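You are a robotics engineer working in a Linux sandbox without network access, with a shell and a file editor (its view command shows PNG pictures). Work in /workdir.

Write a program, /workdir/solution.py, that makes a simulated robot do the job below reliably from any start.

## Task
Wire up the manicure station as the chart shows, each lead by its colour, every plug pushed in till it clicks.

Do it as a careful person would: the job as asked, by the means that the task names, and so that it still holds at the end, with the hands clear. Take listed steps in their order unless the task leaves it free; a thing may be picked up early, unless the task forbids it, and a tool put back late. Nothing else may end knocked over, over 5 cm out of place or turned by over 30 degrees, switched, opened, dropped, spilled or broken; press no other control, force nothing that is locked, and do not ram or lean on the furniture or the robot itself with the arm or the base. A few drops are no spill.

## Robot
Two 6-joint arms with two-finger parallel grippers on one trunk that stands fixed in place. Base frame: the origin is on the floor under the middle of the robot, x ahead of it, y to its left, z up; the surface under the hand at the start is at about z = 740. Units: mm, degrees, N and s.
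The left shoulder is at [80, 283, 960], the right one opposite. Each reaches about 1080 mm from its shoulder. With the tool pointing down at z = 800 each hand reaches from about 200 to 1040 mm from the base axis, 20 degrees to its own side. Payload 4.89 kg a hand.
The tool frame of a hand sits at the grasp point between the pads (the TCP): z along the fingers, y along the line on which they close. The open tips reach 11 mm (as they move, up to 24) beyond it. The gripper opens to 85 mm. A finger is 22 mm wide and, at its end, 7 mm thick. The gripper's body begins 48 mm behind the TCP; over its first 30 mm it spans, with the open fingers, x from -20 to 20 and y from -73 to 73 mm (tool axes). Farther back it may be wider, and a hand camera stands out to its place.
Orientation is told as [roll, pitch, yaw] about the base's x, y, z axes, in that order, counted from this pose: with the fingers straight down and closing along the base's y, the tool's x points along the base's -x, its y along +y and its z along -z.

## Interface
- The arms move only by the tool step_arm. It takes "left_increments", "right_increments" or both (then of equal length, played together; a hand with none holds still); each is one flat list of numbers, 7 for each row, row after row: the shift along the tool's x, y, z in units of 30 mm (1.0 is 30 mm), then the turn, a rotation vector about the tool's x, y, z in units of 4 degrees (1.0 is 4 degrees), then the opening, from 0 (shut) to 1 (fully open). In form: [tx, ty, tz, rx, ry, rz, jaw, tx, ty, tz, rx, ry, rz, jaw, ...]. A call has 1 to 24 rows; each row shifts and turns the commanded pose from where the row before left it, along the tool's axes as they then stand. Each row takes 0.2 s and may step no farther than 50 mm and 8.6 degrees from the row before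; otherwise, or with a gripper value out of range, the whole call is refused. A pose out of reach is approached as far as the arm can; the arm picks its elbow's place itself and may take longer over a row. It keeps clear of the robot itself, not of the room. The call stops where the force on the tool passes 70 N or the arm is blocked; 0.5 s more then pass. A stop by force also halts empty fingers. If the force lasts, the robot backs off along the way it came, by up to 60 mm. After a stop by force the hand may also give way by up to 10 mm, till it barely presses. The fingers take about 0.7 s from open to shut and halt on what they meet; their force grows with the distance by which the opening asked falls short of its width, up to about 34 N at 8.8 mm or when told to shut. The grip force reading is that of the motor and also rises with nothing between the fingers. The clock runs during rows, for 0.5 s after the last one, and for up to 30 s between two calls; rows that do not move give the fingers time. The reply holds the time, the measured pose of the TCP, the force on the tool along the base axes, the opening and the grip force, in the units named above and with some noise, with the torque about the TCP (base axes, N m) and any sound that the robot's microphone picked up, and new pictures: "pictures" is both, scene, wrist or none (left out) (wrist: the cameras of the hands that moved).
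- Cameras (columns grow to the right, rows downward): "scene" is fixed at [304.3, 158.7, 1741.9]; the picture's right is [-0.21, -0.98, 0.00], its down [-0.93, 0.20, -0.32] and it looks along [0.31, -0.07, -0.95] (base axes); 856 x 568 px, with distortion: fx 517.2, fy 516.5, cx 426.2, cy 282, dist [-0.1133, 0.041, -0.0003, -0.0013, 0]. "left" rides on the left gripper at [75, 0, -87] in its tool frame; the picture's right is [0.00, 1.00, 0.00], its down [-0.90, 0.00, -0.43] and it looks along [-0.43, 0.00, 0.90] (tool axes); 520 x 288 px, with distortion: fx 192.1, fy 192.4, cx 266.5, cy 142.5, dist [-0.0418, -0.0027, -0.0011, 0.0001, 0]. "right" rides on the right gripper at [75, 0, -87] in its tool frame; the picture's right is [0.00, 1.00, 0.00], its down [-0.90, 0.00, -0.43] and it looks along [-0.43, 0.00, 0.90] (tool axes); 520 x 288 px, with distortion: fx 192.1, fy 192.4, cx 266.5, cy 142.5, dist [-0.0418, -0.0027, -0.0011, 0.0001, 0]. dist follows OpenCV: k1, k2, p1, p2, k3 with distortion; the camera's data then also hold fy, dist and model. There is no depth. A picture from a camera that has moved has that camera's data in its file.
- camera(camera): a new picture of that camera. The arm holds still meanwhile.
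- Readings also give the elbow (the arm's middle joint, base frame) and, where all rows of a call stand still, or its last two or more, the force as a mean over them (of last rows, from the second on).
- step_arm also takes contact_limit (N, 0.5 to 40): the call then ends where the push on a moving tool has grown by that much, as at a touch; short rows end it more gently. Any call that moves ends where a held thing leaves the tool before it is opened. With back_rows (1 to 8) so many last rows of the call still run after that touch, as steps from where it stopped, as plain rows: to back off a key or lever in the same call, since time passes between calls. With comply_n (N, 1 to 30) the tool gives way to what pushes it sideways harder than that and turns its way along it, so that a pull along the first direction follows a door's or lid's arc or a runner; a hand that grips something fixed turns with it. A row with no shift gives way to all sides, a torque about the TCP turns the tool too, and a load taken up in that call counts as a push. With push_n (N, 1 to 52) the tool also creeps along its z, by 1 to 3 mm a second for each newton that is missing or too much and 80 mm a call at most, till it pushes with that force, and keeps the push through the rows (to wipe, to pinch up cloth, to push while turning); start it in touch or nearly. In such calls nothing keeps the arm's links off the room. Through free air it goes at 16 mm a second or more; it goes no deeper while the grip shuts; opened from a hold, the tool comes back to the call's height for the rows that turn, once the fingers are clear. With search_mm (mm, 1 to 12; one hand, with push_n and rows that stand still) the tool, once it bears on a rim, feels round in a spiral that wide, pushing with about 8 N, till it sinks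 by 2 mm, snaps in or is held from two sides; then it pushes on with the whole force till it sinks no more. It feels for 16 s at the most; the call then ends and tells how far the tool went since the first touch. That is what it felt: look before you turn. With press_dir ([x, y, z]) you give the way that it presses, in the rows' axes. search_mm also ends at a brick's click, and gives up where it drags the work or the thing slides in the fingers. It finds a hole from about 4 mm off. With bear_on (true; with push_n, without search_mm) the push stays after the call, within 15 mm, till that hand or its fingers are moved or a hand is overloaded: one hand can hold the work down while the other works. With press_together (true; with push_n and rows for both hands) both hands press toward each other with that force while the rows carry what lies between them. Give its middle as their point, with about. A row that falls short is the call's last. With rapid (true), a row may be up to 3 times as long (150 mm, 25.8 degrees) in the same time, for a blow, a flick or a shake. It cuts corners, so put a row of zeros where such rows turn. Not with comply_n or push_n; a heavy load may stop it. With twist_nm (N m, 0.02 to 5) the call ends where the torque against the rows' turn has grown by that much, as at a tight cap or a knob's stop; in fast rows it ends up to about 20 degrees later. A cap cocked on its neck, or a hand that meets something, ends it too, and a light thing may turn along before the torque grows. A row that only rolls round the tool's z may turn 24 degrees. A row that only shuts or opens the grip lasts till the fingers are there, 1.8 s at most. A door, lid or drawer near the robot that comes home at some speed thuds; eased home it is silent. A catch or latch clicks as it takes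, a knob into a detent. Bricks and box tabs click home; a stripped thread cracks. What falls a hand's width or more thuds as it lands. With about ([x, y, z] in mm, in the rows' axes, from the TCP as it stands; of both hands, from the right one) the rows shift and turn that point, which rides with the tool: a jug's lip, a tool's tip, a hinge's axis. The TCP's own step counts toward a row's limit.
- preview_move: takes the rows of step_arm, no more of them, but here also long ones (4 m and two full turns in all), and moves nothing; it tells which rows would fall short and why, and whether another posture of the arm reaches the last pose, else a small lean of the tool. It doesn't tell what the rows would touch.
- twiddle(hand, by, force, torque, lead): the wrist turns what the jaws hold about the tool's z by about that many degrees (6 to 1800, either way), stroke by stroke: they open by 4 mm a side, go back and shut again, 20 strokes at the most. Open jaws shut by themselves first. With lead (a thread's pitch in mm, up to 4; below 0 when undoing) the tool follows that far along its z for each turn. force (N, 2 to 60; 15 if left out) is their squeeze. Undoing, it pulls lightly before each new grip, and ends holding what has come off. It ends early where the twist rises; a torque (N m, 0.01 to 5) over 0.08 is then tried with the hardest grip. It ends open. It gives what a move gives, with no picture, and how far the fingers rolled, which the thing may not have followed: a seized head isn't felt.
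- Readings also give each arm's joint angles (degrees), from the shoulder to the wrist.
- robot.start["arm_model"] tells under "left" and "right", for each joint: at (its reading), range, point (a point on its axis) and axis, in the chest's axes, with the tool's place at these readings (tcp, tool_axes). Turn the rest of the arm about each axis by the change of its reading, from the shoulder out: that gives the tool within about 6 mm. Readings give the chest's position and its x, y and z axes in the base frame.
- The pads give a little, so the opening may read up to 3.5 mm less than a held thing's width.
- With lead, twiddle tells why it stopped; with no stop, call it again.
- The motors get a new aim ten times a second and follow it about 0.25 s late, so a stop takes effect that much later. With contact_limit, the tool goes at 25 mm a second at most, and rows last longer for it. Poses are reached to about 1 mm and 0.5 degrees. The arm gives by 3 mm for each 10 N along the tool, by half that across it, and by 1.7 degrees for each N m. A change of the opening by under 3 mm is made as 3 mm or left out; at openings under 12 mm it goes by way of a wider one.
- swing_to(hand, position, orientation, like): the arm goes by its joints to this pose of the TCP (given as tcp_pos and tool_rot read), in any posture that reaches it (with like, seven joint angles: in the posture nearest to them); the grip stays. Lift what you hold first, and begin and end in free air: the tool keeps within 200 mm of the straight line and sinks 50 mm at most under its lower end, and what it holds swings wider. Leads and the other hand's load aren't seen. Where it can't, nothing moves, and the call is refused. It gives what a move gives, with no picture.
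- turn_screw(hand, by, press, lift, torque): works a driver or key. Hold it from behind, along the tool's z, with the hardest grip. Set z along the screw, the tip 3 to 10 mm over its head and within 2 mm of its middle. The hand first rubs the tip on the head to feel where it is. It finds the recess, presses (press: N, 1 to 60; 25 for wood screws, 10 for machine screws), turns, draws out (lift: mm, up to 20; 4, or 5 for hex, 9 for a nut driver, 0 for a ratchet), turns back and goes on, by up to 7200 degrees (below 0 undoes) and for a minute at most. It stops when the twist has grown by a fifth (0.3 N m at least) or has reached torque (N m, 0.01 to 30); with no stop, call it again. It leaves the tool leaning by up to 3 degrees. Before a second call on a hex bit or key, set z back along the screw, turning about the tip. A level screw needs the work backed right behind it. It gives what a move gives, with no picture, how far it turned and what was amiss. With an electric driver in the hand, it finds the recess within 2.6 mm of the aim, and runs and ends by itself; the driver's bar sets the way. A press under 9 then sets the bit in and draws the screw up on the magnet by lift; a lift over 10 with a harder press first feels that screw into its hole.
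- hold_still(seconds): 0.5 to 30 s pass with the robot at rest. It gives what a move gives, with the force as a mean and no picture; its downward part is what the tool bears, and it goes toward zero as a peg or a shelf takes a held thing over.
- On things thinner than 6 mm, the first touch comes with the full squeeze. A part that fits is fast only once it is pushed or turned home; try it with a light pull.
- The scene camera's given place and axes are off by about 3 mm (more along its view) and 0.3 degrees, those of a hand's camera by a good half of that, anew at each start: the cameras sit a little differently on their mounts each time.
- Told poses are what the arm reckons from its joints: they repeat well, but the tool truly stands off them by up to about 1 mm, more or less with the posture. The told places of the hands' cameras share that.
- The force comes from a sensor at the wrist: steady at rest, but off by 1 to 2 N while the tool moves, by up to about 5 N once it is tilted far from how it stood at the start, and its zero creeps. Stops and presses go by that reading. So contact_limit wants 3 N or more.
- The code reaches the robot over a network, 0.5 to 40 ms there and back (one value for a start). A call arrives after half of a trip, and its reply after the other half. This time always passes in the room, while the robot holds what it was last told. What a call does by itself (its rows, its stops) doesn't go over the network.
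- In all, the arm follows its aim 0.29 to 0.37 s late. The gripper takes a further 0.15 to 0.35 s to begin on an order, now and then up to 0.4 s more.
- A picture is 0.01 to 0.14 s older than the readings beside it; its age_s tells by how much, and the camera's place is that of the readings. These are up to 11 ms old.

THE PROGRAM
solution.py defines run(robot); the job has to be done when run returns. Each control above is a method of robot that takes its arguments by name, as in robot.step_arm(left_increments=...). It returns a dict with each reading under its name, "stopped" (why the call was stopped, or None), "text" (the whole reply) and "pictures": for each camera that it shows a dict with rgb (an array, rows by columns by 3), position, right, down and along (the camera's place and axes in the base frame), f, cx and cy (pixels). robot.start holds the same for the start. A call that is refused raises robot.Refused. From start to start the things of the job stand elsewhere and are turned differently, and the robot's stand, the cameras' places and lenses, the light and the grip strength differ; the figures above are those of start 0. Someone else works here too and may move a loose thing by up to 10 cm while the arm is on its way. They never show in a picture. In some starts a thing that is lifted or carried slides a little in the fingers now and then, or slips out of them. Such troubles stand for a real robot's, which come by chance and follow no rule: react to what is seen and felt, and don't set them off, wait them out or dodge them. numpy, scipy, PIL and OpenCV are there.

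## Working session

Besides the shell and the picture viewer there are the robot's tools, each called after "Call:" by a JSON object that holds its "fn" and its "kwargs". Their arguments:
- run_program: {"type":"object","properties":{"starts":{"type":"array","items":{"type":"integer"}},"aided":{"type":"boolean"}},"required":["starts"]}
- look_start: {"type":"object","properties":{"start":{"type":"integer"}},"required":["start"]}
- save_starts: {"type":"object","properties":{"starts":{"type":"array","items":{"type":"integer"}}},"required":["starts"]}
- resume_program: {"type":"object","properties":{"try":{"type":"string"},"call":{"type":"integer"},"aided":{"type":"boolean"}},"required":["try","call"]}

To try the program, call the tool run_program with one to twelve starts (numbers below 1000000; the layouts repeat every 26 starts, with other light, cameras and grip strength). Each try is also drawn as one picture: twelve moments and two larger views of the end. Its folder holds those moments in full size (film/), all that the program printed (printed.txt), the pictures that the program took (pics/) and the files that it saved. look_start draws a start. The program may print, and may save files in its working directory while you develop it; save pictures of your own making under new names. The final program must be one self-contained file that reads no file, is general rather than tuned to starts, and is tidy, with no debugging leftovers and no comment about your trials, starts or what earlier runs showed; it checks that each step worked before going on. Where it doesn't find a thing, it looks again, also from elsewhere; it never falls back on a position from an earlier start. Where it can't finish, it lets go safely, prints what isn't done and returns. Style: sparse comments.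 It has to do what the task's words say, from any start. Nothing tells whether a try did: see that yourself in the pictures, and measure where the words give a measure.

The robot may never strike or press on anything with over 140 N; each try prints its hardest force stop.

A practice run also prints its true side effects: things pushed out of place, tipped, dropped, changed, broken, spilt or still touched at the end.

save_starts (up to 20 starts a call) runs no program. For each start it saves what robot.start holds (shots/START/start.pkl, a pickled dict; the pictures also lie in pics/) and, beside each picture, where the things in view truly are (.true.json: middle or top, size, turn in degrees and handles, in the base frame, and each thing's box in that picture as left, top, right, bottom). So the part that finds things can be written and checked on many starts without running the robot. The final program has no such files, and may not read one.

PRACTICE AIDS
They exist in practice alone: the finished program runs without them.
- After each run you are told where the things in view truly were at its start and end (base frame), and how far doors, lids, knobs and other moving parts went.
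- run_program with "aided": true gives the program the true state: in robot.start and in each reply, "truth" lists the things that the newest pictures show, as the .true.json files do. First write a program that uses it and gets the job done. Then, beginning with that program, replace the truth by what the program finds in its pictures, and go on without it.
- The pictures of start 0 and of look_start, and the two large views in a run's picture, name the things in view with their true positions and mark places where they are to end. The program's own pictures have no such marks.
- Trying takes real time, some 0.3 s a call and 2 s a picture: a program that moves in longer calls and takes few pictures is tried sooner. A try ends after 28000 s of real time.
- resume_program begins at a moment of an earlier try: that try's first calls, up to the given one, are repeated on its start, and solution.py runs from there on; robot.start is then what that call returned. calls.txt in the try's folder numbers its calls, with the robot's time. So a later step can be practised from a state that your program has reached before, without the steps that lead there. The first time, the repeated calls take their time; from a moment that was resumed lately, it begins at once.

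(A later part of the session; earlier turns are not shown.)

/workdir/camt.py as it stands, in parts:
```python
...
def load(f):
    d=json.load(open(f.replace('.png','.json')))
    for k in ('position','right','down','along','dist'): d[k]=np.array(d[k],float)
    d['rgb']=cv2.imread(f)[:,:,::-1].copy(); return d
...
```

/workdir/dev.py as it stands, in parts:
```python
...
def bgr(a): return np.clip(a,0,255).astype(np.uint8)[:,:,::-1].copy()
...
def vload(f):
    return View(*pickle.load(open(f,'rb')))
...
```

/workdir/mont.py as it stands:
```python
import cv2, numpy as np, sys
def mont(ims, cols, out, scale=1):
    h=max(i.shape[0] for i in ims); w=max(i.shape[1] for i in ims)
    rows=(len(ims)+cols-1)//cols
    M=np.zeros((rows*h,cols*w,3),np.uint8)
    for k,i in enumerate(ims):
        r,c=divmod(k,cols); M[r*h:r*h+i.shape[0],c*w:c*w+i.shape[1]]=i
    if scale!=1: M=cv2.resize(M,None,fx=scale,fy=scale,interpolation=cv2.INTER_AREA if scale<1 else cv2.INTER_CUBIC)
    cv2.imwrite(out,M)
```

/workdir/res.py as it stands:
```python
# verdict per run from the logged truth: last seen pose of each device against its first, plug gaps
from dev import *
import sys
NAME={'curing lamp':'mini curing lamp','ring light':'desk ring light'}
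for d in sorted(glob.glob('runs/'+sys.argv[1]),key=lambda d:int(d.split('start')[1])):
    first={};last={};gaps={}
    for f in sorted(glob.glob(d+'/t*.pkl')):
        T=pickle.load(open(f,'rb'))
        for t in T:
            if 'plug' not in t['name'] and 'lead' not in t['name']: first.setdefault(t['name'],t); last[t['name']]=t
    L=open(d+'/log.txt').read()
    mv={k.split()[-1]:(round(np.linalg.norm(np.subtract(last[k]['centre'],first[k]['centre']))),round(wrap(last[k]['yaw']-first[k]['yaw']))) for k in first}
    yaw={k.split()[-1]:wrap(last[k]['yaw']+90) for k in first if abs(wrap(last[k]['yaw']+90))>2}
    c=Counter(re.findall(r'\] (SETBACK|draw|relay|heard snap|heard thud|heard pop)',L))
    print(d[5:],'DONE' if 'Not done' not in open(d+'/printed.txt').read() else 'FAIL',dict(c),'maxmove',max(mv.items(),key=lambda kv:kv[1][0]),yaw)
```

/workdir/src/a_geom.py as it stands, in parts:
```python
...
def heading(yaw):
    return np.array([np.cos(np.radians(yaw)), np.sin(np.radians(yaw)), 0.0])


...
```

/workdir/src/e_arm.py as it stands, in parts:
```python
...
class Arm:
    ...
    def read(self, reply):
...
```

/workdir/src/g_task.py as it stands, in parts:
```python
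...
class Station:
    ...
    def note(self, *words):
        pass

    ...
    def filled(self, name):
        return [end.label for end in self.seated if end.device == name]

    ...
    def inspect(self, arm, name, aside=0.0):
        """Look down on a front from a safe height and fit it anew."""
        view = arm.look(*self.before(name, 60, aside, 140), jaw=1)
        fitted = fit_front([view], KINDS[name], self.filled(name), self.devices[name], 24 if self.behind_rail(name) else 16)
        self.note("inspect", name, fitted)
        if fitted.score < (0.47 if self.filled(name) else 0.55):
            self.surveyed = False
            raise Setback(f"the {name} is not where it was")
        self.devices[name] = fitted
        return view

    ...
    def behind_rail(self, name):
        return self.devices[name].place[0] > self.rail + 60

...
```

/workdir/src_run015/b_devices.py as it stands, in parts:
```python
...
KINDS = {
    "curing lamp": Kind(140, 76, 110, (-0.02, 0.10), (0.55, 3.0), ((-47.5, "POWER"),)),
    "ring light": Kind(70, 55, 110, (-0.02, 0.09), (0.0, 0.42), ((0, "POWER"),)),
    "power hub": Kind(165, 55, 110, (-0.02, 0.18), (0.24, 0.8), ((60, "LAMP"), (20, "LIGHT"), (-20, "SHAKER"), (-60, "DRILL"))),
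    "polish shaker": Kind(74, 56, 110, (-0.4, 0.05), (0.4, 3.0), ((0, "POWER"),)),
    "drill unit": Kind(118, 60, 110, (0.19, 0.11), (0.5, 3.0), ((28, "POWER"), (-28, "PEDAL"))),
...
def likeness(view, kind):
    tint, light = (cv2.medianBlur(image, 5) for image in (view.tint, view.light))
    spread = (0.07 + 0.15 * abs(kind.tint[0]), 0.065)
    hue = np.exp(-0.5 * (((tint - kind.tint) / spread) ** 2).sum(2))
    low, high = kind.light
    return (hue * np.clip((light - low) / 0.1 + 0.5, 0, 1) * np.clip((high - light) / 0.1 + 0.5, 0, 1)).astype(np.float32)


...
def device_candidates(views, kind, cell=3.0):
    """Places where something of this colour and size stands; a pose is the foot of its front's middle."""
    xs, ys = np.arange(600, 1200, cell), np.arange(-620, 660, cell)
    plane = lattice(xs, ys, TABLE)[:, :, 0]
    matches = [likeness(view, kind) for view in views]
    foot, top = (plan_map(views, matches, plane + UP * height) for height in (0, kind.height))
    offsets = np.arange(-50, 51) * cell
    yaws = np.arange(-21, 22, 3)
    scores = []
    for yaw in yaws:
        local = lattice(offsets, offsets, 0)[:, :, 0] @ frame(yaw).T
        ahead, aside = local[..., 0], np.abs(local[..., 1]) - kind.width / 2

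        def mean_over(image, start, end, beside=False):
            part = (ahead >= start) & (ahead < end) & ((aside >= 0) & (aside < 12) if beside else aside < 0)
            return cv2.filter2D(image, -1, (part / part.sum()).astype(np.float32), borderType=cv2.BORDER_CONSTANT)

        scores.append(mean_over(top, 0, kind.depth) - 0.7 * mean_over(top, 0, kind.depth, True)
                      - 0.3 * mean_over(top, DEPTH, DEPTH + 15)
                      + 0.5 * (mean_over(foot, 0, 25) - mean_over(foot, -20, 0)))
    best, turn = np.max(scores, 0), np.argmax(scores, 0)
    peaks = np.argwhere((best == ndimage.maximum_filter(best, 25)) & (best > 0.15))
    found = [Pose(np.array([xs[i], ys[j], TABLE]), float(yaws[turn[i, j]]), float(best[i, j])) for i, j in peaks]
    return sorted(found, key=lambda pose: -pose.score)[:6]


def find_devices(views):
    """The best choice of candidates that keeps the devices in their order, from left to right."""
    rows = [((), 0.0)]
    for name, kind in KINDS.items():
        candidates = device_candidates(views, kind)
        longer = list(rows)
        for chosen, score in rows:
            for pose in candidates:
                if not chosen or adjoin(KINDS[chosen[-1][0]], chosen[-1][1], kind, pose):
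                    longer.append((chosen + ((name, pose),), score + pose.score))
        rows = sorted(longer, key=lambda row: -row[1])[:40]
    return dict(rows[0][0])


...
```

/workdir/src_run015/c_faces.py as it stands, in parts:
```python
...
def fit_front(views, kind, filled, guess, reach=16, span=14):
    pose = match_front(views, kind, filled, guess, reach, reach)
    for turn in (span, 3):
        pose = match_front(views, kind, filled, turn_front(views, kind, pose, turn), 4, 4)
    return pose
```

```bash
cd /workdir; python res.py '021*'; for s in 27 53 79 105; do echo == $s; grep -i -E "roof|put|curing lamp <|SETBACK|gap purple cur|stopped" runs/021_start$s/log.txt | cut -c1-150 | head -24; done; python - <<'P'
from dev import *
for s in (27,53,79,105):
    L=[t for f in sorted(glob.glob(f'runs/021_start{s}/t*.pkl')) for t in pickle.load(open(f,'rb')) if 'lamp' in t['name']]
    print(s,[(t['centre'],t['yaw'],t['tilt']) for t in (L[0],L[-1])])
P
```

```text
021_start27 DONE {'relay': 3, 'heard snap': 10} maxmove ('lamp', (25, 1)) {}
021_start53 DONE {'relay': 3, 'heard snap': 10} maxmove ('lamp', (30, 4)) {}
021_start79 DONE {'SETBACK': 1, 'relay': 3, 'heard snap': 10} maxmove ('lamp', (30, 5)) {}
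021_start105 DONE {'relay': 3, 'heard snap': 10} maxmove ('lamp', (29, 4)) {}
== 27
[3 t5] device curing lamp <975.0,328.0 0.0 s0.55>
[5 t17] inspect curing lamp <986.6,330.7 -3.7 s0.76>
[13 t33] roof 26.8 [-0.2 -0.9  6.4] [-1.  -0.3  1.4]
[20 t51] put True [ 0.6 -0.8  2.9] [-0.8  0.2 -0.4]
[27 t63] inspect curing lamp <829.8,382.6 -0.5 s0.88>
[35 t74] inspect curing lamp <849.9,383.5 0.4 s0.90>
[380 t590] inspect curing lamp <849.6,383.3 0.9 s0.92>
[402 t622] inspect curing lamp <849.2,384.0 1.3 s0.74>
[402 t622] gap purple curing lamp POWER 1.3 0.99
[419 t654] roof 26.8 [1.1 0.  5.2] [0.7 0.1 1.6]
[426 t671] put True [0.3 0.1 3.4] [-0.5  0.7 -0.7]
[433 t684] inspect curing lamp <990.7,351.8 -4.0 s0.49>
[433 t684] gap purple curing lamp POWER 2.0 0.98
== 53
[3 t7] device curing lamp <969.0,328.0 0.0 s0.47>
[5 t19] inspect curing lamp <982.4,330.9 1.4 s0.77>
[13 t34] roof 25.6 [-1.5  0.2  1.9] [ 0.7 -0.   1.9]
[20 t52] put True [-0.9  0.  -0.9] [ 0.7 -0.4 -0.4]
[27 t63] inspect curing lamp <831.4,383.0 -4.8 s0.90>
[36 t74] inspect curing lamp <850.9,378.2 -0.6 s0.89>
[380 t590] inspect curing lamp <851.9,378.1 -1.7 s0.91>
[389 t600] inspect curing lamp <851.4,379.2 -0.2 s0.91>
[411 t631] inspect curing lamp <851.1,379.6 -0.4 s0.74>
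[411 t631] gap purple curing lamp POWER 1.7 0.99
[428 t664] roof 26.6 [ 0.2 -1.8  3.7] [ 1.6 -1.5  2.4]
[435 t680] put True [-0.9 -1.5 -0.1] [ 1.  -1.  -0.7]
[443 t695] inspect curing lamp <987.0,353.1 -0.1 s0.54>
[443 t695] gap purple curing lamp POWER 1.5 0.98
== 79
[3 t5] SETBACK not in sight: curing lamp
[6 t14] device curing lamp <981.0,331.0 -3.0 s0.54>
[8 t26] inspect curing lamp <983.0,330.9 2.3 s0.76>
[15 t41] roof 25.6 [-5.2 -0.3  6.6] [-1.4  1.5  1.1]
[22 t59] put True [-2.5  0.2  3.8] [-0.5  0.8  0.4]
[29 t72] inspect curing lamp <834.3,382.4 -5.2 s0.90>
[37 t83] inspect curing lamp <852.6,376.9 -0.6 s0.91>
[386 t625] inspect curing lamp <853.2,376.9 -0.9 s0.91>
[406 t656] inspect curing lamp <852.2,377.4 0.3 s0.72>
[406 t656] gap purple curing lamp POWER 2.4 0.99
[422 t689] roof 26.8 [-1.3 -1.1  7.7] [1.4 0.  2.4]
[429 t705] put True [-2.2  0.5  3.6] [0.4 0.5 0.2]
[436 t719] inspect curing lamp <987.5,352.7 -0.3 s0.59>
[436 t719] gap purple curing lamp POWER 2.9 0.97
== 105
[3 t6] device curing lamp <972.0,331.0 0.0 s0.49>
[5 t18] inspect curing lamp <982.9,332.1 0.8 s0.82>
[12 t33] roof 25.5 [-2.9  1.   3.8] [-1.4  0.4  1.4]
[19 t51] put True [-1.4  0.8  1.1] [0.1 0.4 0.4]
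[26 t64] inspect curing lamp <837.2,382.0 -0.5 s0.89>
[35 t76] inspect curing lamp <849.4,381.9 1.1 s0.91>
[387 t624] inspect curing lamp <850.0,381.6 1.2 s0.93>
[411 t660] inspect curing lamp <850.0,383.1 1.3 s0.70>
[411 t660] gap purple curing lamp POWER 1.5 0.99
[429 t693] roof 25.5 [-2.   1.   5.1] [-1.   0.1  2. ]
[436 t710] put True [-0.8  0.9  1.1] [-0.6  0.4 -0.6]
[443 t723] inspect curing lamp <987.5,353.7 -0.8 s0.48>
[443 t723] gap purple curing lamp POWER 2.3 0.97
27 [([1041.0, 327.0, 778.0], -93.0, 0), ([1043.0, 352.0, 778.0], -92.0, 0)]
53 [([1041.0, 327.0, 778.0], -93.0, 0), ([1040.0, 357.0, 778.0], -89.0, 0)]
79 [([1041.0, 327.0, 778.0], -93.0, 0), ([1039.0, 357.0, 778.0], -88.0, 0)]
105 [([1041.0, 327.0, 778.0], -93.0, 0), ([1040.0, 356.0, 778.0], -89.0, 0)]
```

View /workdir/runs/021_start79/film.png

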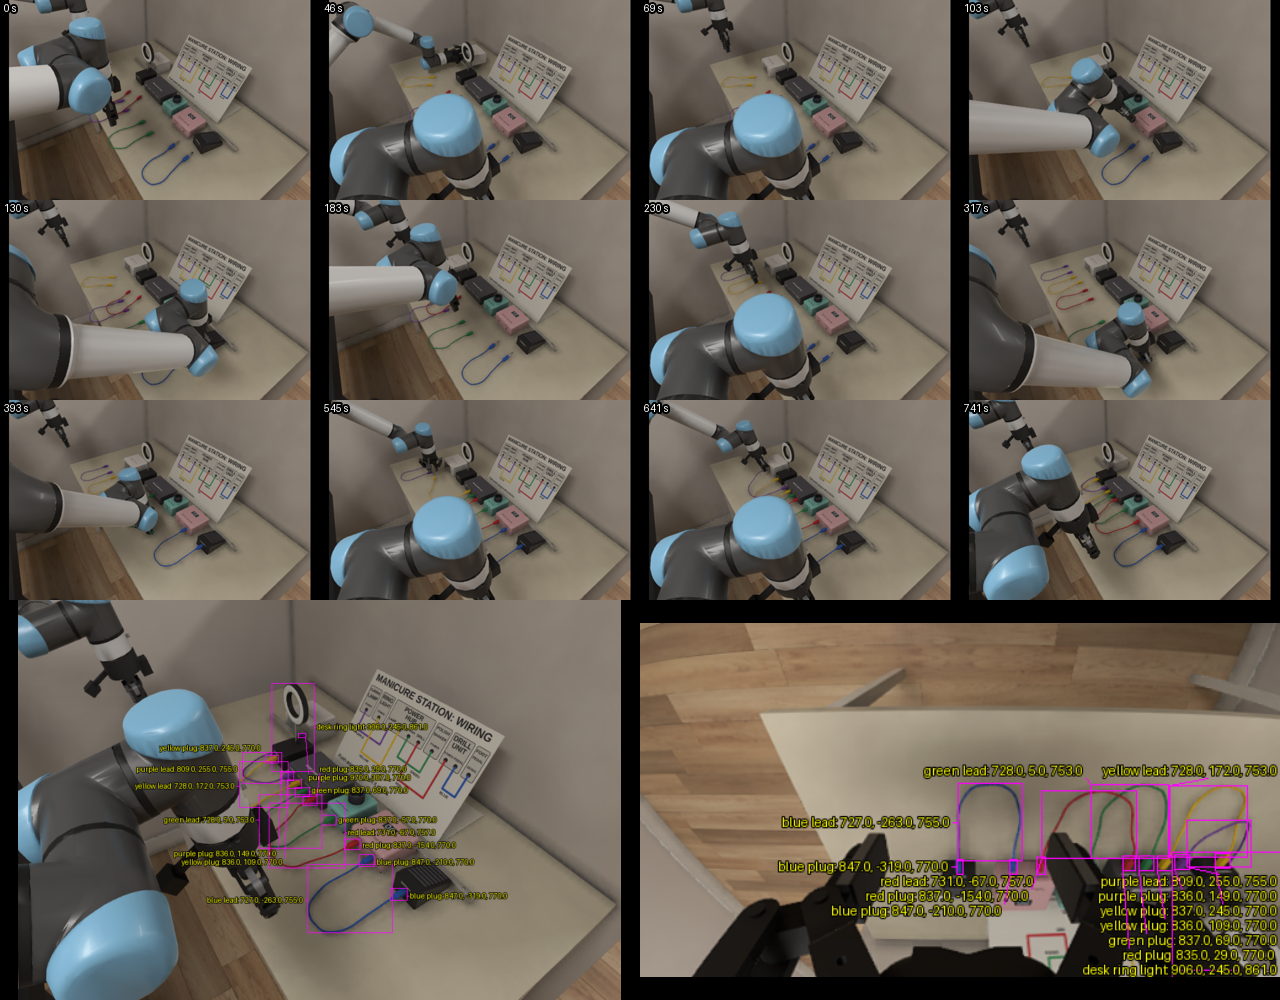

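```bash
cd /workdir && cat t10.py; python - <<'P'
from dev import *
for d in ['runs/021_start79','runs/021_start53']:
    fs=[f'{d}/v{n:03d}_{s}.pkl' for n in (1,2,3) for s in ('left','right')]
    views=[vload(f) for f in fs]
    for n,k in KINDS.items(): print(n,device_candidates(views,k))
    print(find_devices(views))
ims=[]
for d in ['runs/021_start79','runs/021_start53']:
    for n in (1,2):
        v=vload(f'{d}/v{n:03d}_left.pkl'); ims.append(bgr(v.rgb)[::-1,::-1]); ims.append(cv2.cvtColor((likeness(v,KINDS['curing lamp'])*255).astype(np.uint8),cv2.COLOR_GRAY2BGR)[::-1,::-1])
mont(ims,4,'v/a.png',0.8)
P
```

```text
from dev import *
seen=set()
for d in sorted(glob.glob('runs/01[0-9]_start*'))[::-1]:
    s=int(d.split('start')[1])
    if s in seen: continue
    fs=[f'{d}/v00{i}_{h}.pkl' for i in (1,2,3) for h in ('left','right')]
    if not all(map(os.path.exists,fs)): continue
    seen.add(s)
    V=[vload(f) for f in fs]
    found=find_devices(V)
    print(d[5:],[ (round(p.place[0]),round(p.place[1]),round(p.score,2)) for p in device_candidates(V,KINDS['curing lamp'])],'ring',found.get('ring light'),'lamp',found.get('curing lamp'))
curing lamp [<1053.0,97.0 0.0 s0.71>, <1032.0,-212.0 -3.0 s0.59>, <1089.0,589.0 0.0 s0.49>, <978.0,-221.0 -6.0 s0.48>, <1047.0,-71.0 0.0 s0.43>, <903.0,115.0 -3.0 s0.41>]
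ring light [<855.0,241.0 3.0 s0.74>, <837.0,-305.0 -12.0 s0.40>, <855.0,112.0 -3.0 s0.37>, <786.0,-284.0 -21.0 s0.36>, <789.0,34.0 -21.0 s0.17>]
power hub [<858.0,88.0 0.0 s0.91>, <906.0,289.0 15.0 s0.18>, <846.0,262.0 18.0 s0.15>]
polish shaker [<846.0,-65.0 6.0 s0.75>]
drill unit [<831.0,-188.0 3.0 s0.87>, <1053.0,-110.0 12.0 s0.19>, <1008.0,-80.0 -21.0 s0.18>]
foot pedal [<834.0,-302.0 -9.0 s0.72>, <855.0,244.0 -3.0 s0.68>, <852.0,13.0 3.0 s0.48>, <783.0,52.0 21.0 s0.29>, <786.0,130.0 -21.0 s0.27>, <1149.0,217.0 -6.0 s0.17>]
{'ring light': <855.0,241.0 3.0 s0.74>, 'power hub': <858.0,88.0 0.0 s0.91>, 'polish shaker': <846.0,-65.0 6.0 s0.75>, 'drill unit': <831.0,-188.0 3.0 s0.87>, 'foot pedal': <834.0,-302.0 -9.0 s0.72>}
curing lamp [<1050.0,94.0 0.0 s0.73>, <1038.0,-227.0 3.0 s0.61>, <1044.0,-68.0 0.0 s0.53>, <984.0,-224.0 -3.0 s0.49>, <969.0,331.0 0.0 s0.48>, <963.0,115.0 -6.0 s0.43>]
ring light [<852.0,244.0 3.0 s0.75>, <840.0,-305.0 -9.0 s0.47>, <786.0,-281.0 -21.0 s0.40>, <849.0,88.0 3.0 s0.35>, <1104.0,529.0 21.0 s0.24>, <792.0,34.0 -21.0 s0.18>]
power hub [<855.0,91.0 0.0 s0.90>, <909.0,316.0 6.0 s0.18>, <813.0,-314.0 -6.0 s0.16>]
polish shaker [<846.0,-65.0 6.0 s0.74>]
drill unit [<831.0,-188.0 3.0 s0.92>, <1056.0,-116.0 18.0 s0.21>]
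foot pedal [<837.0,-299.0 -18.0 s0.77>, <855.0,244.0 3.0 s0.69>, <852.0,13.0 3.0 s0.50>, <1131.0,538.0 21.0 s0.34>, <780.0,55.0 21.0 s0.27>, <780.0,136.0 -21.0 s0.24>]
{'curing lamp': <969.0,331.0 0.0 s0.48>, 'ring light': <852.0,244.0 3.0 s0.75>, 'power hub': <855.0,91.0 0.0 s0.90>, 'polish shaker': <846.0,-65.0 6.0 s0.74>, 'drill unit': <831.0,-188.0 3.0 s0.92>, 'foot pedal': <837.0,-299.0 -18.0 s0.77>}
```

View /workdir/v/a.png

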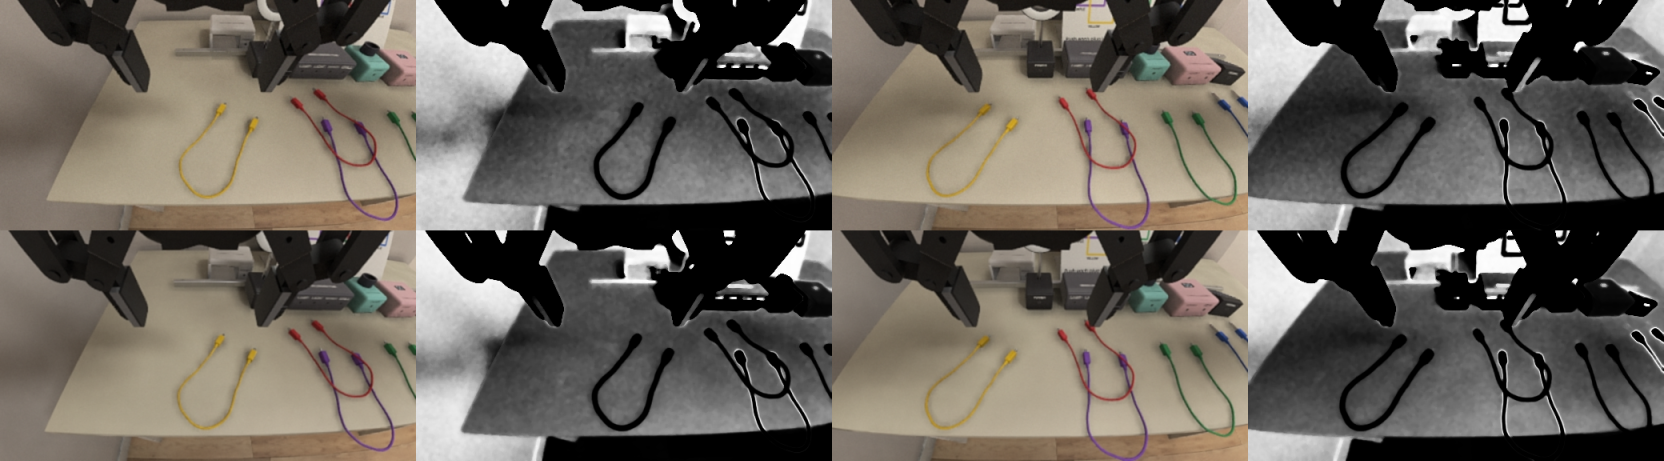

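```bash
cd /workdir && python - <<'P'
s=open('src/b_devices.py').read()
s=s.replace("key=lambda pose: -pose.score)[:6]","key=lambda pose: -pose.score)[:12]").replace("key=lambda row: -row[1])[:40]","key=lambda row: -row[1])[:80]")
open('src/b_devices.py','w').write(s)
s=open('src/g_task.py').read()
s=s.replace('''        fitted = fit_front([view], KINDS[name], self.filled(name), self.devices[name], 24 if self.behind_rail(name) else 16)
        self.note("inspect", name, fitted)
        if fitted.score < (0.47 if self.filled(name) else 0.55):
''','''        reach, least = (24, 0.45) if self.behind_rail(name) else (16, 0.55)
        fitted = fit_front([view], KINDS[name], self.filled(name), self.devices[name], reach)
        self.note("inspect", name, fitted)
        if fitted.score < least - 0.08 * bool(self.filled(name)):
''')
open('src/g_task.py','w').write(s)
P
cat > t12.py <<'P'
from dev import *
seen=set(); worst=0
for d in sorted(glob.glob('runs/0[12][0-9]_start*'))[::-1]:
    s=int(d.split('start')[1])
    fs=[f'{d}/v00{i}_{h}.pkl' for i in (1,2,3) for h in ('left','right')]
    if s in seen or not all(map(os.path.exists,fs)): continue
    first={}
    for f in sorted(glob.glob(d+'/t*.pkl')):
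        for t in pickle.load(open(f,'rb')): first.setdefault(t['name'],t)
    if not first: continue
    seen.add(s)
    found=find_devices([vload(f) for f in fs]); errs={}
    for n in KINDS:
        t=[t for k,t in first.items() if n in k or n.split()[-1] in k.split()]
        if n not in found: errs[n]='MISSING'
        elif t:
            face=np.array(t[0]['centre'][:2])-55*heading(t[0]['yaw']+90)[:2]; e=np.linalg.norm(face-found[n].place[:2])
            if e>14: errs[n]=round(e)
    print(d[5:],errs,end=' | ',flush=True)
P
time python t12.py
```

```text
021_start79 {} | 021_start53 {'curing lamp': 17} | 021_start27 {} | 021_start105 {'curing lamp': 14} | 018_start114 {} | 018_start1 {} | 016_start99 {} | 016_start98 {} | 016_start95 {} | 016_start93 {} | 016_start91 {} | 016_start88 {} | 016_start87 {} | 016_start86 {} | 016_start85 {} | 016_start83 {} | 016_start81 {} | 016_start78 {} | 015_start76 {} | 015_start75 {} | 015_start73 {} | 015_start71 {} | 015_start70 {} | 015_start68 {} | 015_start66 {} | 015_start64 {} | 015_start63 {} | 015_start56 {} | 015_start55 {} | 015_start54 {} | 013_start5 {} | 013_start25 {} | 013_start22 {} | 013_start19 {} | 013_start10 {} | 013_start0 {} | 012_start7 {} | 012_start21 {} | 012_start20 {} | 012_start17 {} | 012_start16 {} | 012_start11 {} | 011_start9 {} | 011_start8 {} | 011_start6 {} | 011_start4 {} | 011_start2 {} | 011_start12 {} | 010_start3 {} | 010_start15 {} | 010_start14 {} | 010_start13 {} | 
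real	2m12.104s
user	2m6.680s
sys	0m4.326s
```

```bash
cd /workdir && cat src/d_plugs.py | head -128; cat src/f_grips.py
```

```text
PLUG_HALF = 6.5
BODY_HALF = 14.0
PLUG_Z = TABLE + PLUG_HALF
CABLE_Z = TABLE + 2.0
PINS = {"purple": 10.0, "yellow": 10.0, "green": 10.0, "red": 10.0, "blue": 30.0}
BODY = np.vstack([corners((-x, x), (-y, y), (-z, z)) for x, y, z in ((14, 4.8, 4.8), (12.3, 6.5, 4.8), (12.3, 4.8, 6.5))])
SLEEVE = np.vstack([corners((-BODY_HALF,), (-3, 3), (-3, 3)), corners((-BODY_HALF - 11,), (-2, 2), (-2, 2))])
TAIL = np.vstack([SLEEVE, corners((-BODY_HALF - 19,), (-2, 2), (-3, 1))])


def distance_outside(pixels, outline):
    """Signed distance from each pixel to the convex hull of the outline's points."""
    hull = outline[cv2.convexHull(outline.astype(np.float32), returnPoints=False)[:, 0]]
    edges = np.roll(hull, -1, 0) - hull
    normals = np.stack([edges[:, 1], -edges[:, 0]], 1) / (np.linalg.norm(edges, axis=1, keepdims=True) + 1e-9)
    return (pixels @ normals.T - (hull * normals).sum(1)).max(-1)


class Silhouette:
    """One lead's colour in one picture, within a margin round the pose that its plug is thought to have."""

    def __init__(self, view, colour, pose, margin, held=False):
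        self.view = view
        own = view.leads[colour]
        pixels = np.indices(own.shape)[::-1].transpose(1, 2, 0).astype(float)
        outline = view.project(pose.at(np.vstack([BODY, SLEEVE])))
        scale = view.focal[0] / max((pose.place - view.position) @ view.axes[2], 1.0)
        near = (distance_outside(pixels, outline) < margin * scale + 1) & (held | (view.clear > 0))
        near &= ~ndimage.binary_dilation(view.other_leads(colour) > np.maximum(own, 0.4))
        near &= distance_outside(pixels, view.project(pose.at(corners((-BODY_HALF - 10, -60), (-7, 7), (-7, 3))))) > 0
        level = np.percentile(own[near], 93) if near.any() else 1.0
        self.pixels = pixels[near]
        self.values = np.clip((own[near] / max(level, 0.5) - 0.15) / 0.7, 0, 1)
        self.area = self.values.sum()

    def misfit(self, to_world):
        outside = np.minimum(*(distance_outside(self.pixels, self.view.project(to_world(part)))
                               for part in (BODY, SLEEVE)))
        return np.clip(0.5 - outside / 3, 0, 1) - self.values


def minimise(misfit, start):
    """Least squares in millimetres and degrees, with slopes taken over a fifth of one."""
    def slopes(values):
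        return np.stack([misfit(values + step) - misfit(values - step) for step in 0.1 * np.eye(len(start))], 1) / 0.2

    return optimize.least_squares(misfit, np.array(start, float), slopes, max_nfev=20, xtol=1e-5, ftol=1e-4)


def plug_candidates(view, colour, place):
    """Poses near a place at which a plug's body, its tail and the bare table round them suit the picture."""
    reach, size = 16, 38
    plane = place + lattice(*[np.arange(-reach - size, reach + size + 1)] * 2, 0)[:, :, 0]
    known = view.sample(view.clear * (view.other_leads(colour) < np.maximum(view.leads[colour], 0.4)), plane)
    own = view.sample(view.leads[colour], plane) * known
    own = np.clip(own / max(np.percentile(own, 99), 0.5), 0, 1) - 0.4 * known
    cells = lattice(*[np.arange(-size, size + 1)] * 2, 0)[:, :, 0, :2]
    slant = np.vstack([np.eye(2), (place - view.position)[:2] / (view.position[2] - place[2])])
    scores = []
    for yaw in range(0, 360, 10):
        body, tail = (distance_outside(cells, part @ frame(yaw) @ slant) for part in (BODY, TAIL))
        parts = (body < 0, (tail < 0) & (body > 2), (body > 1) & (body < 5) & (tail > 3))
        pattern = sum(weight * part / max(part.sum(), 1) for weight, part in zip((1, 0.4, -0.7), parts))
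        scores.append(cv2.matchTemplate(own.astype(np.float32), pattern.astype(np.float32), cv2.TM_CCORR))
    scores = np.array(scores)
    best = ndimage.maximum_filter(scores, (9, 15, 15), mode=("wrap", "nearest", "nearest"))
    peaks = sorted(np.argwhere((scores == best) & (scores > 0.3)), key=lambda peak: -scores[tuple(peak)])
    poses = [Pose(place + [i - reach, j - reach, 0], wrap(10.0 * k), float(scores[k, i, j])) for k, i, j in peaks[:4]]
    for pose in poses:
        pose.score += 0.3 * (np.mean([step.score for step in trace_cable(view, colour, pose, 10)]) - 0.7)
    return poses


def fit_plug(view, colour, guess):
    """Fit a plug lying on the table; its pose is the middle of its body and the way its pin points."""
    shape = Silhouette(view, colour, guess, 4)
    if shape.area < 10:
        return Pose(guess.place, guess.yaw)
    fit = minimise(lambda values: shape.misfit(Pose(np.array([*values[:2], PLUG_Z]), values[2]).at),
                   [*guess.place[:2], guess.yaw])
    match = 1 - 2 * fit.cost / shape.area
    return Pose(np.array([*fit.x[:2], PLUG_Z]), wrap(fit.x[2]), (match + guess.score) / 2)


def best_view(views, place):
    box = place + corners((-25, 0, 25), (-25, 0, 25), 0)
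    return max(views, key=lambda view: view.sample(view.clear, box).mean() - np.linalg.norm(place - view.position) / 1000)


def find_plugs(views, colour, xs, ys):
    """The plugs of a colour that lie on the table between these bounds, best first."""
    plane = lattice(np.arange(*xs, 2.0), np.arange(*ys, 2.0), PLUG_Z)[:, :, 0]
    mass = cv2.GaussianBlur(plan_map(views, [view.leads[colour] for view in views], plane), (0, 0), 2.5)
    peaks = np.argwhere((mass == ndimage.maximum_filter(mass, 9)) & (mass > 0.33))
    candidates = []
    for peak in sorted(peaks, key=lambda peak: -mass[tuple(peak)])[:6]:
        view = best_view(views, plane[tuple(peak)])
        candidates += [(pose, view) for pose in plug_candidates(view, colour, plane[tuple(peak)])]
    found = []
    for guess, view in sorted(candidates, key=lambda candidate: -candidate[0].score):
        if not any(overlap(guess, other) for other in found):
            found.append(fit_plug(view, colour, guess))
    return sorted((plug for plug in found if plug.score > 0.5), key=lambda plug: -plug.score)


def overlap(plug, other):
    ahead, aside, _ = other.local(plug.at(corners(np.arange(-12, 13, 3), (-4, 0, 4), 0))).T
    return ((ahead < BODY_HALF) & (ahead > -BODY_HALF - 8) & (np.abs(aside) < PLUG_HALF + 1)).mean() > 0.2


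def pitched(points, angle):
    return np.asarray(points) @ Rotation.from_euler("y", -angle, degrees=True).as_matrix().T


def fit_held_plug(view, colour, meant):
    """How far ahead of and above its meant pose a held plug sits, how far its pin tips up, and the match."""
    shape = Silhouette(view, colour, meant, 10, held=True)
    if shape.area < 100:
        return np.zeros(3), 0.0

    def misfit(guess):
        ahead, up, pitch, aside = guess
        outline = shape.misfit(lambda part: meant.at(pitched(part, pitch) + [ahead, aside, up]))
        return np.append(outline, guess * [0.25, 0.5, 0.12, 0.5])

    fit = minimise(misfit, np.zeros(4))
    return fit.x[:3], 1 - 2 * fit.cost / shape.area

TILT = 15.0
GRIP_BACK = 4.0
TIP_GAP = 1.2
SHUT_REACH = 24.0
CABLE_LENGTH = 380.0
TABLE_DEPTH = 305.0
BODY_WIDTHS = (10.5, 14.5)
CABLE_WIDTHS = (0.5, 9.0)


def tool_for(yaw, tilt=TILT):
    return orientation(0, -tilt, yaw)


def level_tool(yaw, dip):
    """The fingers point ahead, dipping a little, and close from above and below."""
    return orientation(90 - dip, 0, yaw - 90)


def tcp_for(body, yaw):
    """Where the TCP stands while the tips hold a level plug whose body's middle is here."""
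    lean = np.radians(TILT)
    beyond = SHUT_REACH - (PLUG_HALF - TIP_GAP - PAD_HALF * np.sin(lean)) / np.cos(lean)
    return body - GRIP_BACK * heading(yaw) - beyond * tool_for(yaw)[:, 2]


def hand_fits(devices, tcp, tool, opening):
    """Whether fingers, body and camera of a hand in this pose keep clear of the devices."""
    half = opening / 2
    parts = np.vstack([corners((-11, 11), np.outer((-1, 1), (half, half + 8)).ravel(), SHUT_REACH),
                       corners((-12, 12), (-half - 16, 0, half + 16), (12, -12)),
                       corners((-20, 20), (-half - 45, 0, half + 45), (-30, -60)),
                       corners((-45, 0, 45), (-45, 0, 45), (-80, -130, -180, -230)),
                       corners((55, 100), (-25, 0, 25), (-65, -110))])
    for name, pose in devices.items():
        kind = KINDS[name]
        ahead, aside, up = pose.local(tcp + parts @ tool.T).T
        inside = (ahead > -3) & (np.abs(aside) < kind.width / 2 + 3) & (up < kind.height + 3)
        if name == "ring light":
            inside |= (ahead > -5) & (np.abs(aside) < 70) & (up > 110) & (up < 255)
        if name == "polish shaker":
            inside |= (ahead > 20) & (np.abs(aside) < 30) & (up < 88)
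        if (inside & (ahead < DEPTH + 3)).any():
            return False
    return True


@dataclass
class Grip:
    tcp: np.ndarray
    yaw: float
    tilt: float
    opening: float
    widths: tuple

    @property
    def tool(self):
        return tool_for(self.yaw, self.tilt)

    def fits(self, devices):
        return all(hand_fits(devices, self.tcp + UP * height, self.tool, self.opening) for height in (0, 30, 60))


class Clutter:
    """How far the other cables keep from each spot round a plug. Those that hang on a device are "fixed"."""
    SPAN = np.arange(-260, 261, 2.0)

    def __init__(self, view, colour, plug, seated, front, steps):
        self.plug, self.pin, self.front = plug, PINS[colour], front
        self.trace = trace_cable(view, colour, plug, steps)
        own = np.zeros(view.grey.shape, np.uint8)
        cv2.fillConvexPoly(own, cv2.convexHull(view.project(plug.at(BODY * 1.15)).round().astype(np.int32)), 1)
        line = view.project([plug.place] + [pose.place for pose in self.trace]).round().astype(np.int32)
        scale = view.focal[0] / np.linalg.norm(plug.place - view.position)
        cv2.polylines(own, [line], False, 1, max(1, round(7 * scale)))
        own = ndimage.binary_dilation(own, iterations=2)
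        plane = lattice(plug.place[0] + self.SPAN, plug.place[1] + self.SPAN, TABLE)[:, :, 0]
        taken = np.array([view.sample(view.clear, plane) < 0.5] * 2)
        # A cable sags from its socket to the table, so near the devices it may be at any height.
        ceiling = np.interp(front - plane[..., 0], (80, 170), (31, 15))
        for other, image in view.leads.items():
            fixed = other in seated
            parts, _ = ndimage.label((image * view.clear > 0.33) & ~(own & (other == colour)))
            cables = ((np.bincount(parts.ravel()) > 8)[parts] & (parts > 0)).astype(np.float32)
            for height in range(2, 31 if fixed else 7, 2):
                taken[:1 + fixed] |= (view.sample(cables, plane + UP * height) > 0.4) & (height < ceiling)
        self.distances = [(2 * ndimage.distance_transform_edt(~cells)).astype(np.float32) for cells in taken]

    def room(self, points, fixed=False):
        cells = (np.asarray(points)[..., :2] - self.plug.place[:2] - self.SPAN[0]) / 2
        return read_pixels(self.distances[fixed], cells[..., ::-1])

    def lifts_clear(self):
        """Whether the plug can be lifted without taking another cable up with it."""
        along = self.plug.at(corners(np.arange(-45, BODY_HALF + self.pin + 2, 2), 0, 0))
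        return self.room(along, fixed=True).min() > 5 and self.room(along[14:]).min() > 2

    def body_grip(self, devices):
        for opening in (30, 21):
            grip = Grip(tcp_for(self.plug.place, self.plug.yaw), self.plug.yaw, TILT, opening, BODY_WIDTHS)
            under = self.plug.at(corners(np.arange(-17, 11, 2), np.linspace(-1, 1, 21) * (opening / 2 + 7), 0))
            if self.room(under).min() > 1.5 and self.room(under, fixed=True).min() > 3 and grip.fits(devices):
                return grip
        return None

    def cable_grips(self, devices):
        """Each with the cable's pose there, its length up to the middle of the plug, and a cost."""
        for i, pose in enumerate(self.trace[1:], 1):
            yaw = pose.yaw if abs(pose.yaw) < 95 else wrap(pose.yaw + 180)
            # A loop that juts out over the table's edge droops.
            tips = TABLE + np.interp(self.front - pose.place[0] - TABLE_DEPTH, (0, 1, 30, 70), (0.6, -4, -6, -15))
            grip = Grip(np.array([*pose.place[:2], tips + SHUT_REACH]), yaw, 0, 15, CABLE_WIDTHS)
            under = pose.at(corners(np.arange(-12, 13, 3), np.arange(-15, 16, 3), 0))
            margin = self.room(under, fixed=True).min()
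            if pose.score > 0.3 and margin > 3 and grip.fits(devices):
                yield grip, pose, BODY_HALF + 16 + 6 * i, 3 * max(10 - margin, 0) + 70 * (self.room(under).min() < 1.5)

    def landing_cost(self, body, axis):
        """How awkward it would be to take the plug if its body lay here and pointed along this axis."""
        def lack(room, offsets, fixed=False):
            return np.maximum(room - np.min([self.room(body + offset * axis, fixed) for offset in offsets], 0), 0)

        turned = np.degrees(np.arccos(np.clip(axis[:, 0], -1, 1)))
        before = self.front - body[:, 0]
        moved = np.linalg.norm((body - self.plug.place)[:, :2], axis=1)
        return (5 * lack(34, (-14, -2, 10)) + 3 * lack(14, (BODY_HALF + self.pin,)) + 4 * lack(16, (-30, -42, -54), True)
                + 0.3 * turned + 2 * np.maximum(turned - 70, 0) + 3 * np.maximum(25 - moved, 0)
                + 4 * np.maximum(40 + self.pin + 0.6 * turned - before, 0) + 4 * np.maximum(before - 255, 0))


def plan_draw(clutter, body_grip, devices, anchor, shunned):
    """Where to take a lead and where to let it go, so that its plug slides to a bare place."""
    ways = np.array([heading(yaw) for yaw in range(0, 360, 12)])
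    flat = np.array([1, 1, 0])
    holds = list(clutter.cable_grips(devices)) + [(body_grip, clutter.plug, 0, 0)] * (body_grip is not None)
    plans = []
    for grip, pose, length, effort in holds:
        effort += 0.25 * length + 2 * max(length - 185, 0)
        effort += 60 * sum(np.linalg.norm(place - grip.tcp) < 15 for place in shunned)
        body, axis = clutter.plug.place * flat, np.tile(heading(pose.yaw), (len(ways), 1))
        free, snagged = np.ones(len(ways), bool), np.zeros(len(ways), bool)
        berth = min(20, clutter.room(pose.place[None], fixed=True)[0] - 1)
        for pull in range(6, 200, 6):
            hand = pose.place * flat + pull * ways
            distance = np.linalg.norm(body - hand, axis=1, keepdims=True) + 1e-6
            if length:
                axis = (body - hand) / distance
            body = hand + axis * np.minimum(distance, 0.97 * length)
            free &= (clutter.room(hand, fixed=True) > berth) & (distance[:, 0] > 0.7 * length)
            free &= (hand[:, 0] > clutter.front - TABLE_DEPTH + 35) & (hand[:, 0] < clutter.front - 45)
            if anchor is not None:
                free &= np.linalg.norm((hand - anchor) * flat, axis=1) < CABLE_LENGTH + 20 - length
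            snagged |= (clutter.room(body - BODY_HALF * axis, fixed=True) < 3) & (body[:, 0] < clutter.front - 110)
            costs = effort + 0.15 * pull + 50 * snagged + clutter.landing_cost(body, axis)
            turns = wrap(np.degrees(np.arctan2(axis[:, 1], axis[:, 0])) - pose.yaw)
            plans += [(costs[k], grip, pull * ways[k], turns[k]) for k in np.flatnonzero(free)]
    for _, grip, shift, turn in sorted(plans, key=lambda plan: plan[0]):
        release = replace(grip, tcp=grip.tcp + shift, yaw=grip.yaw if grip is body_grip else np.clip(grip.yaw + turn, -95, 95))
        if release.fits(devices):
            return grip, release
    return None
```

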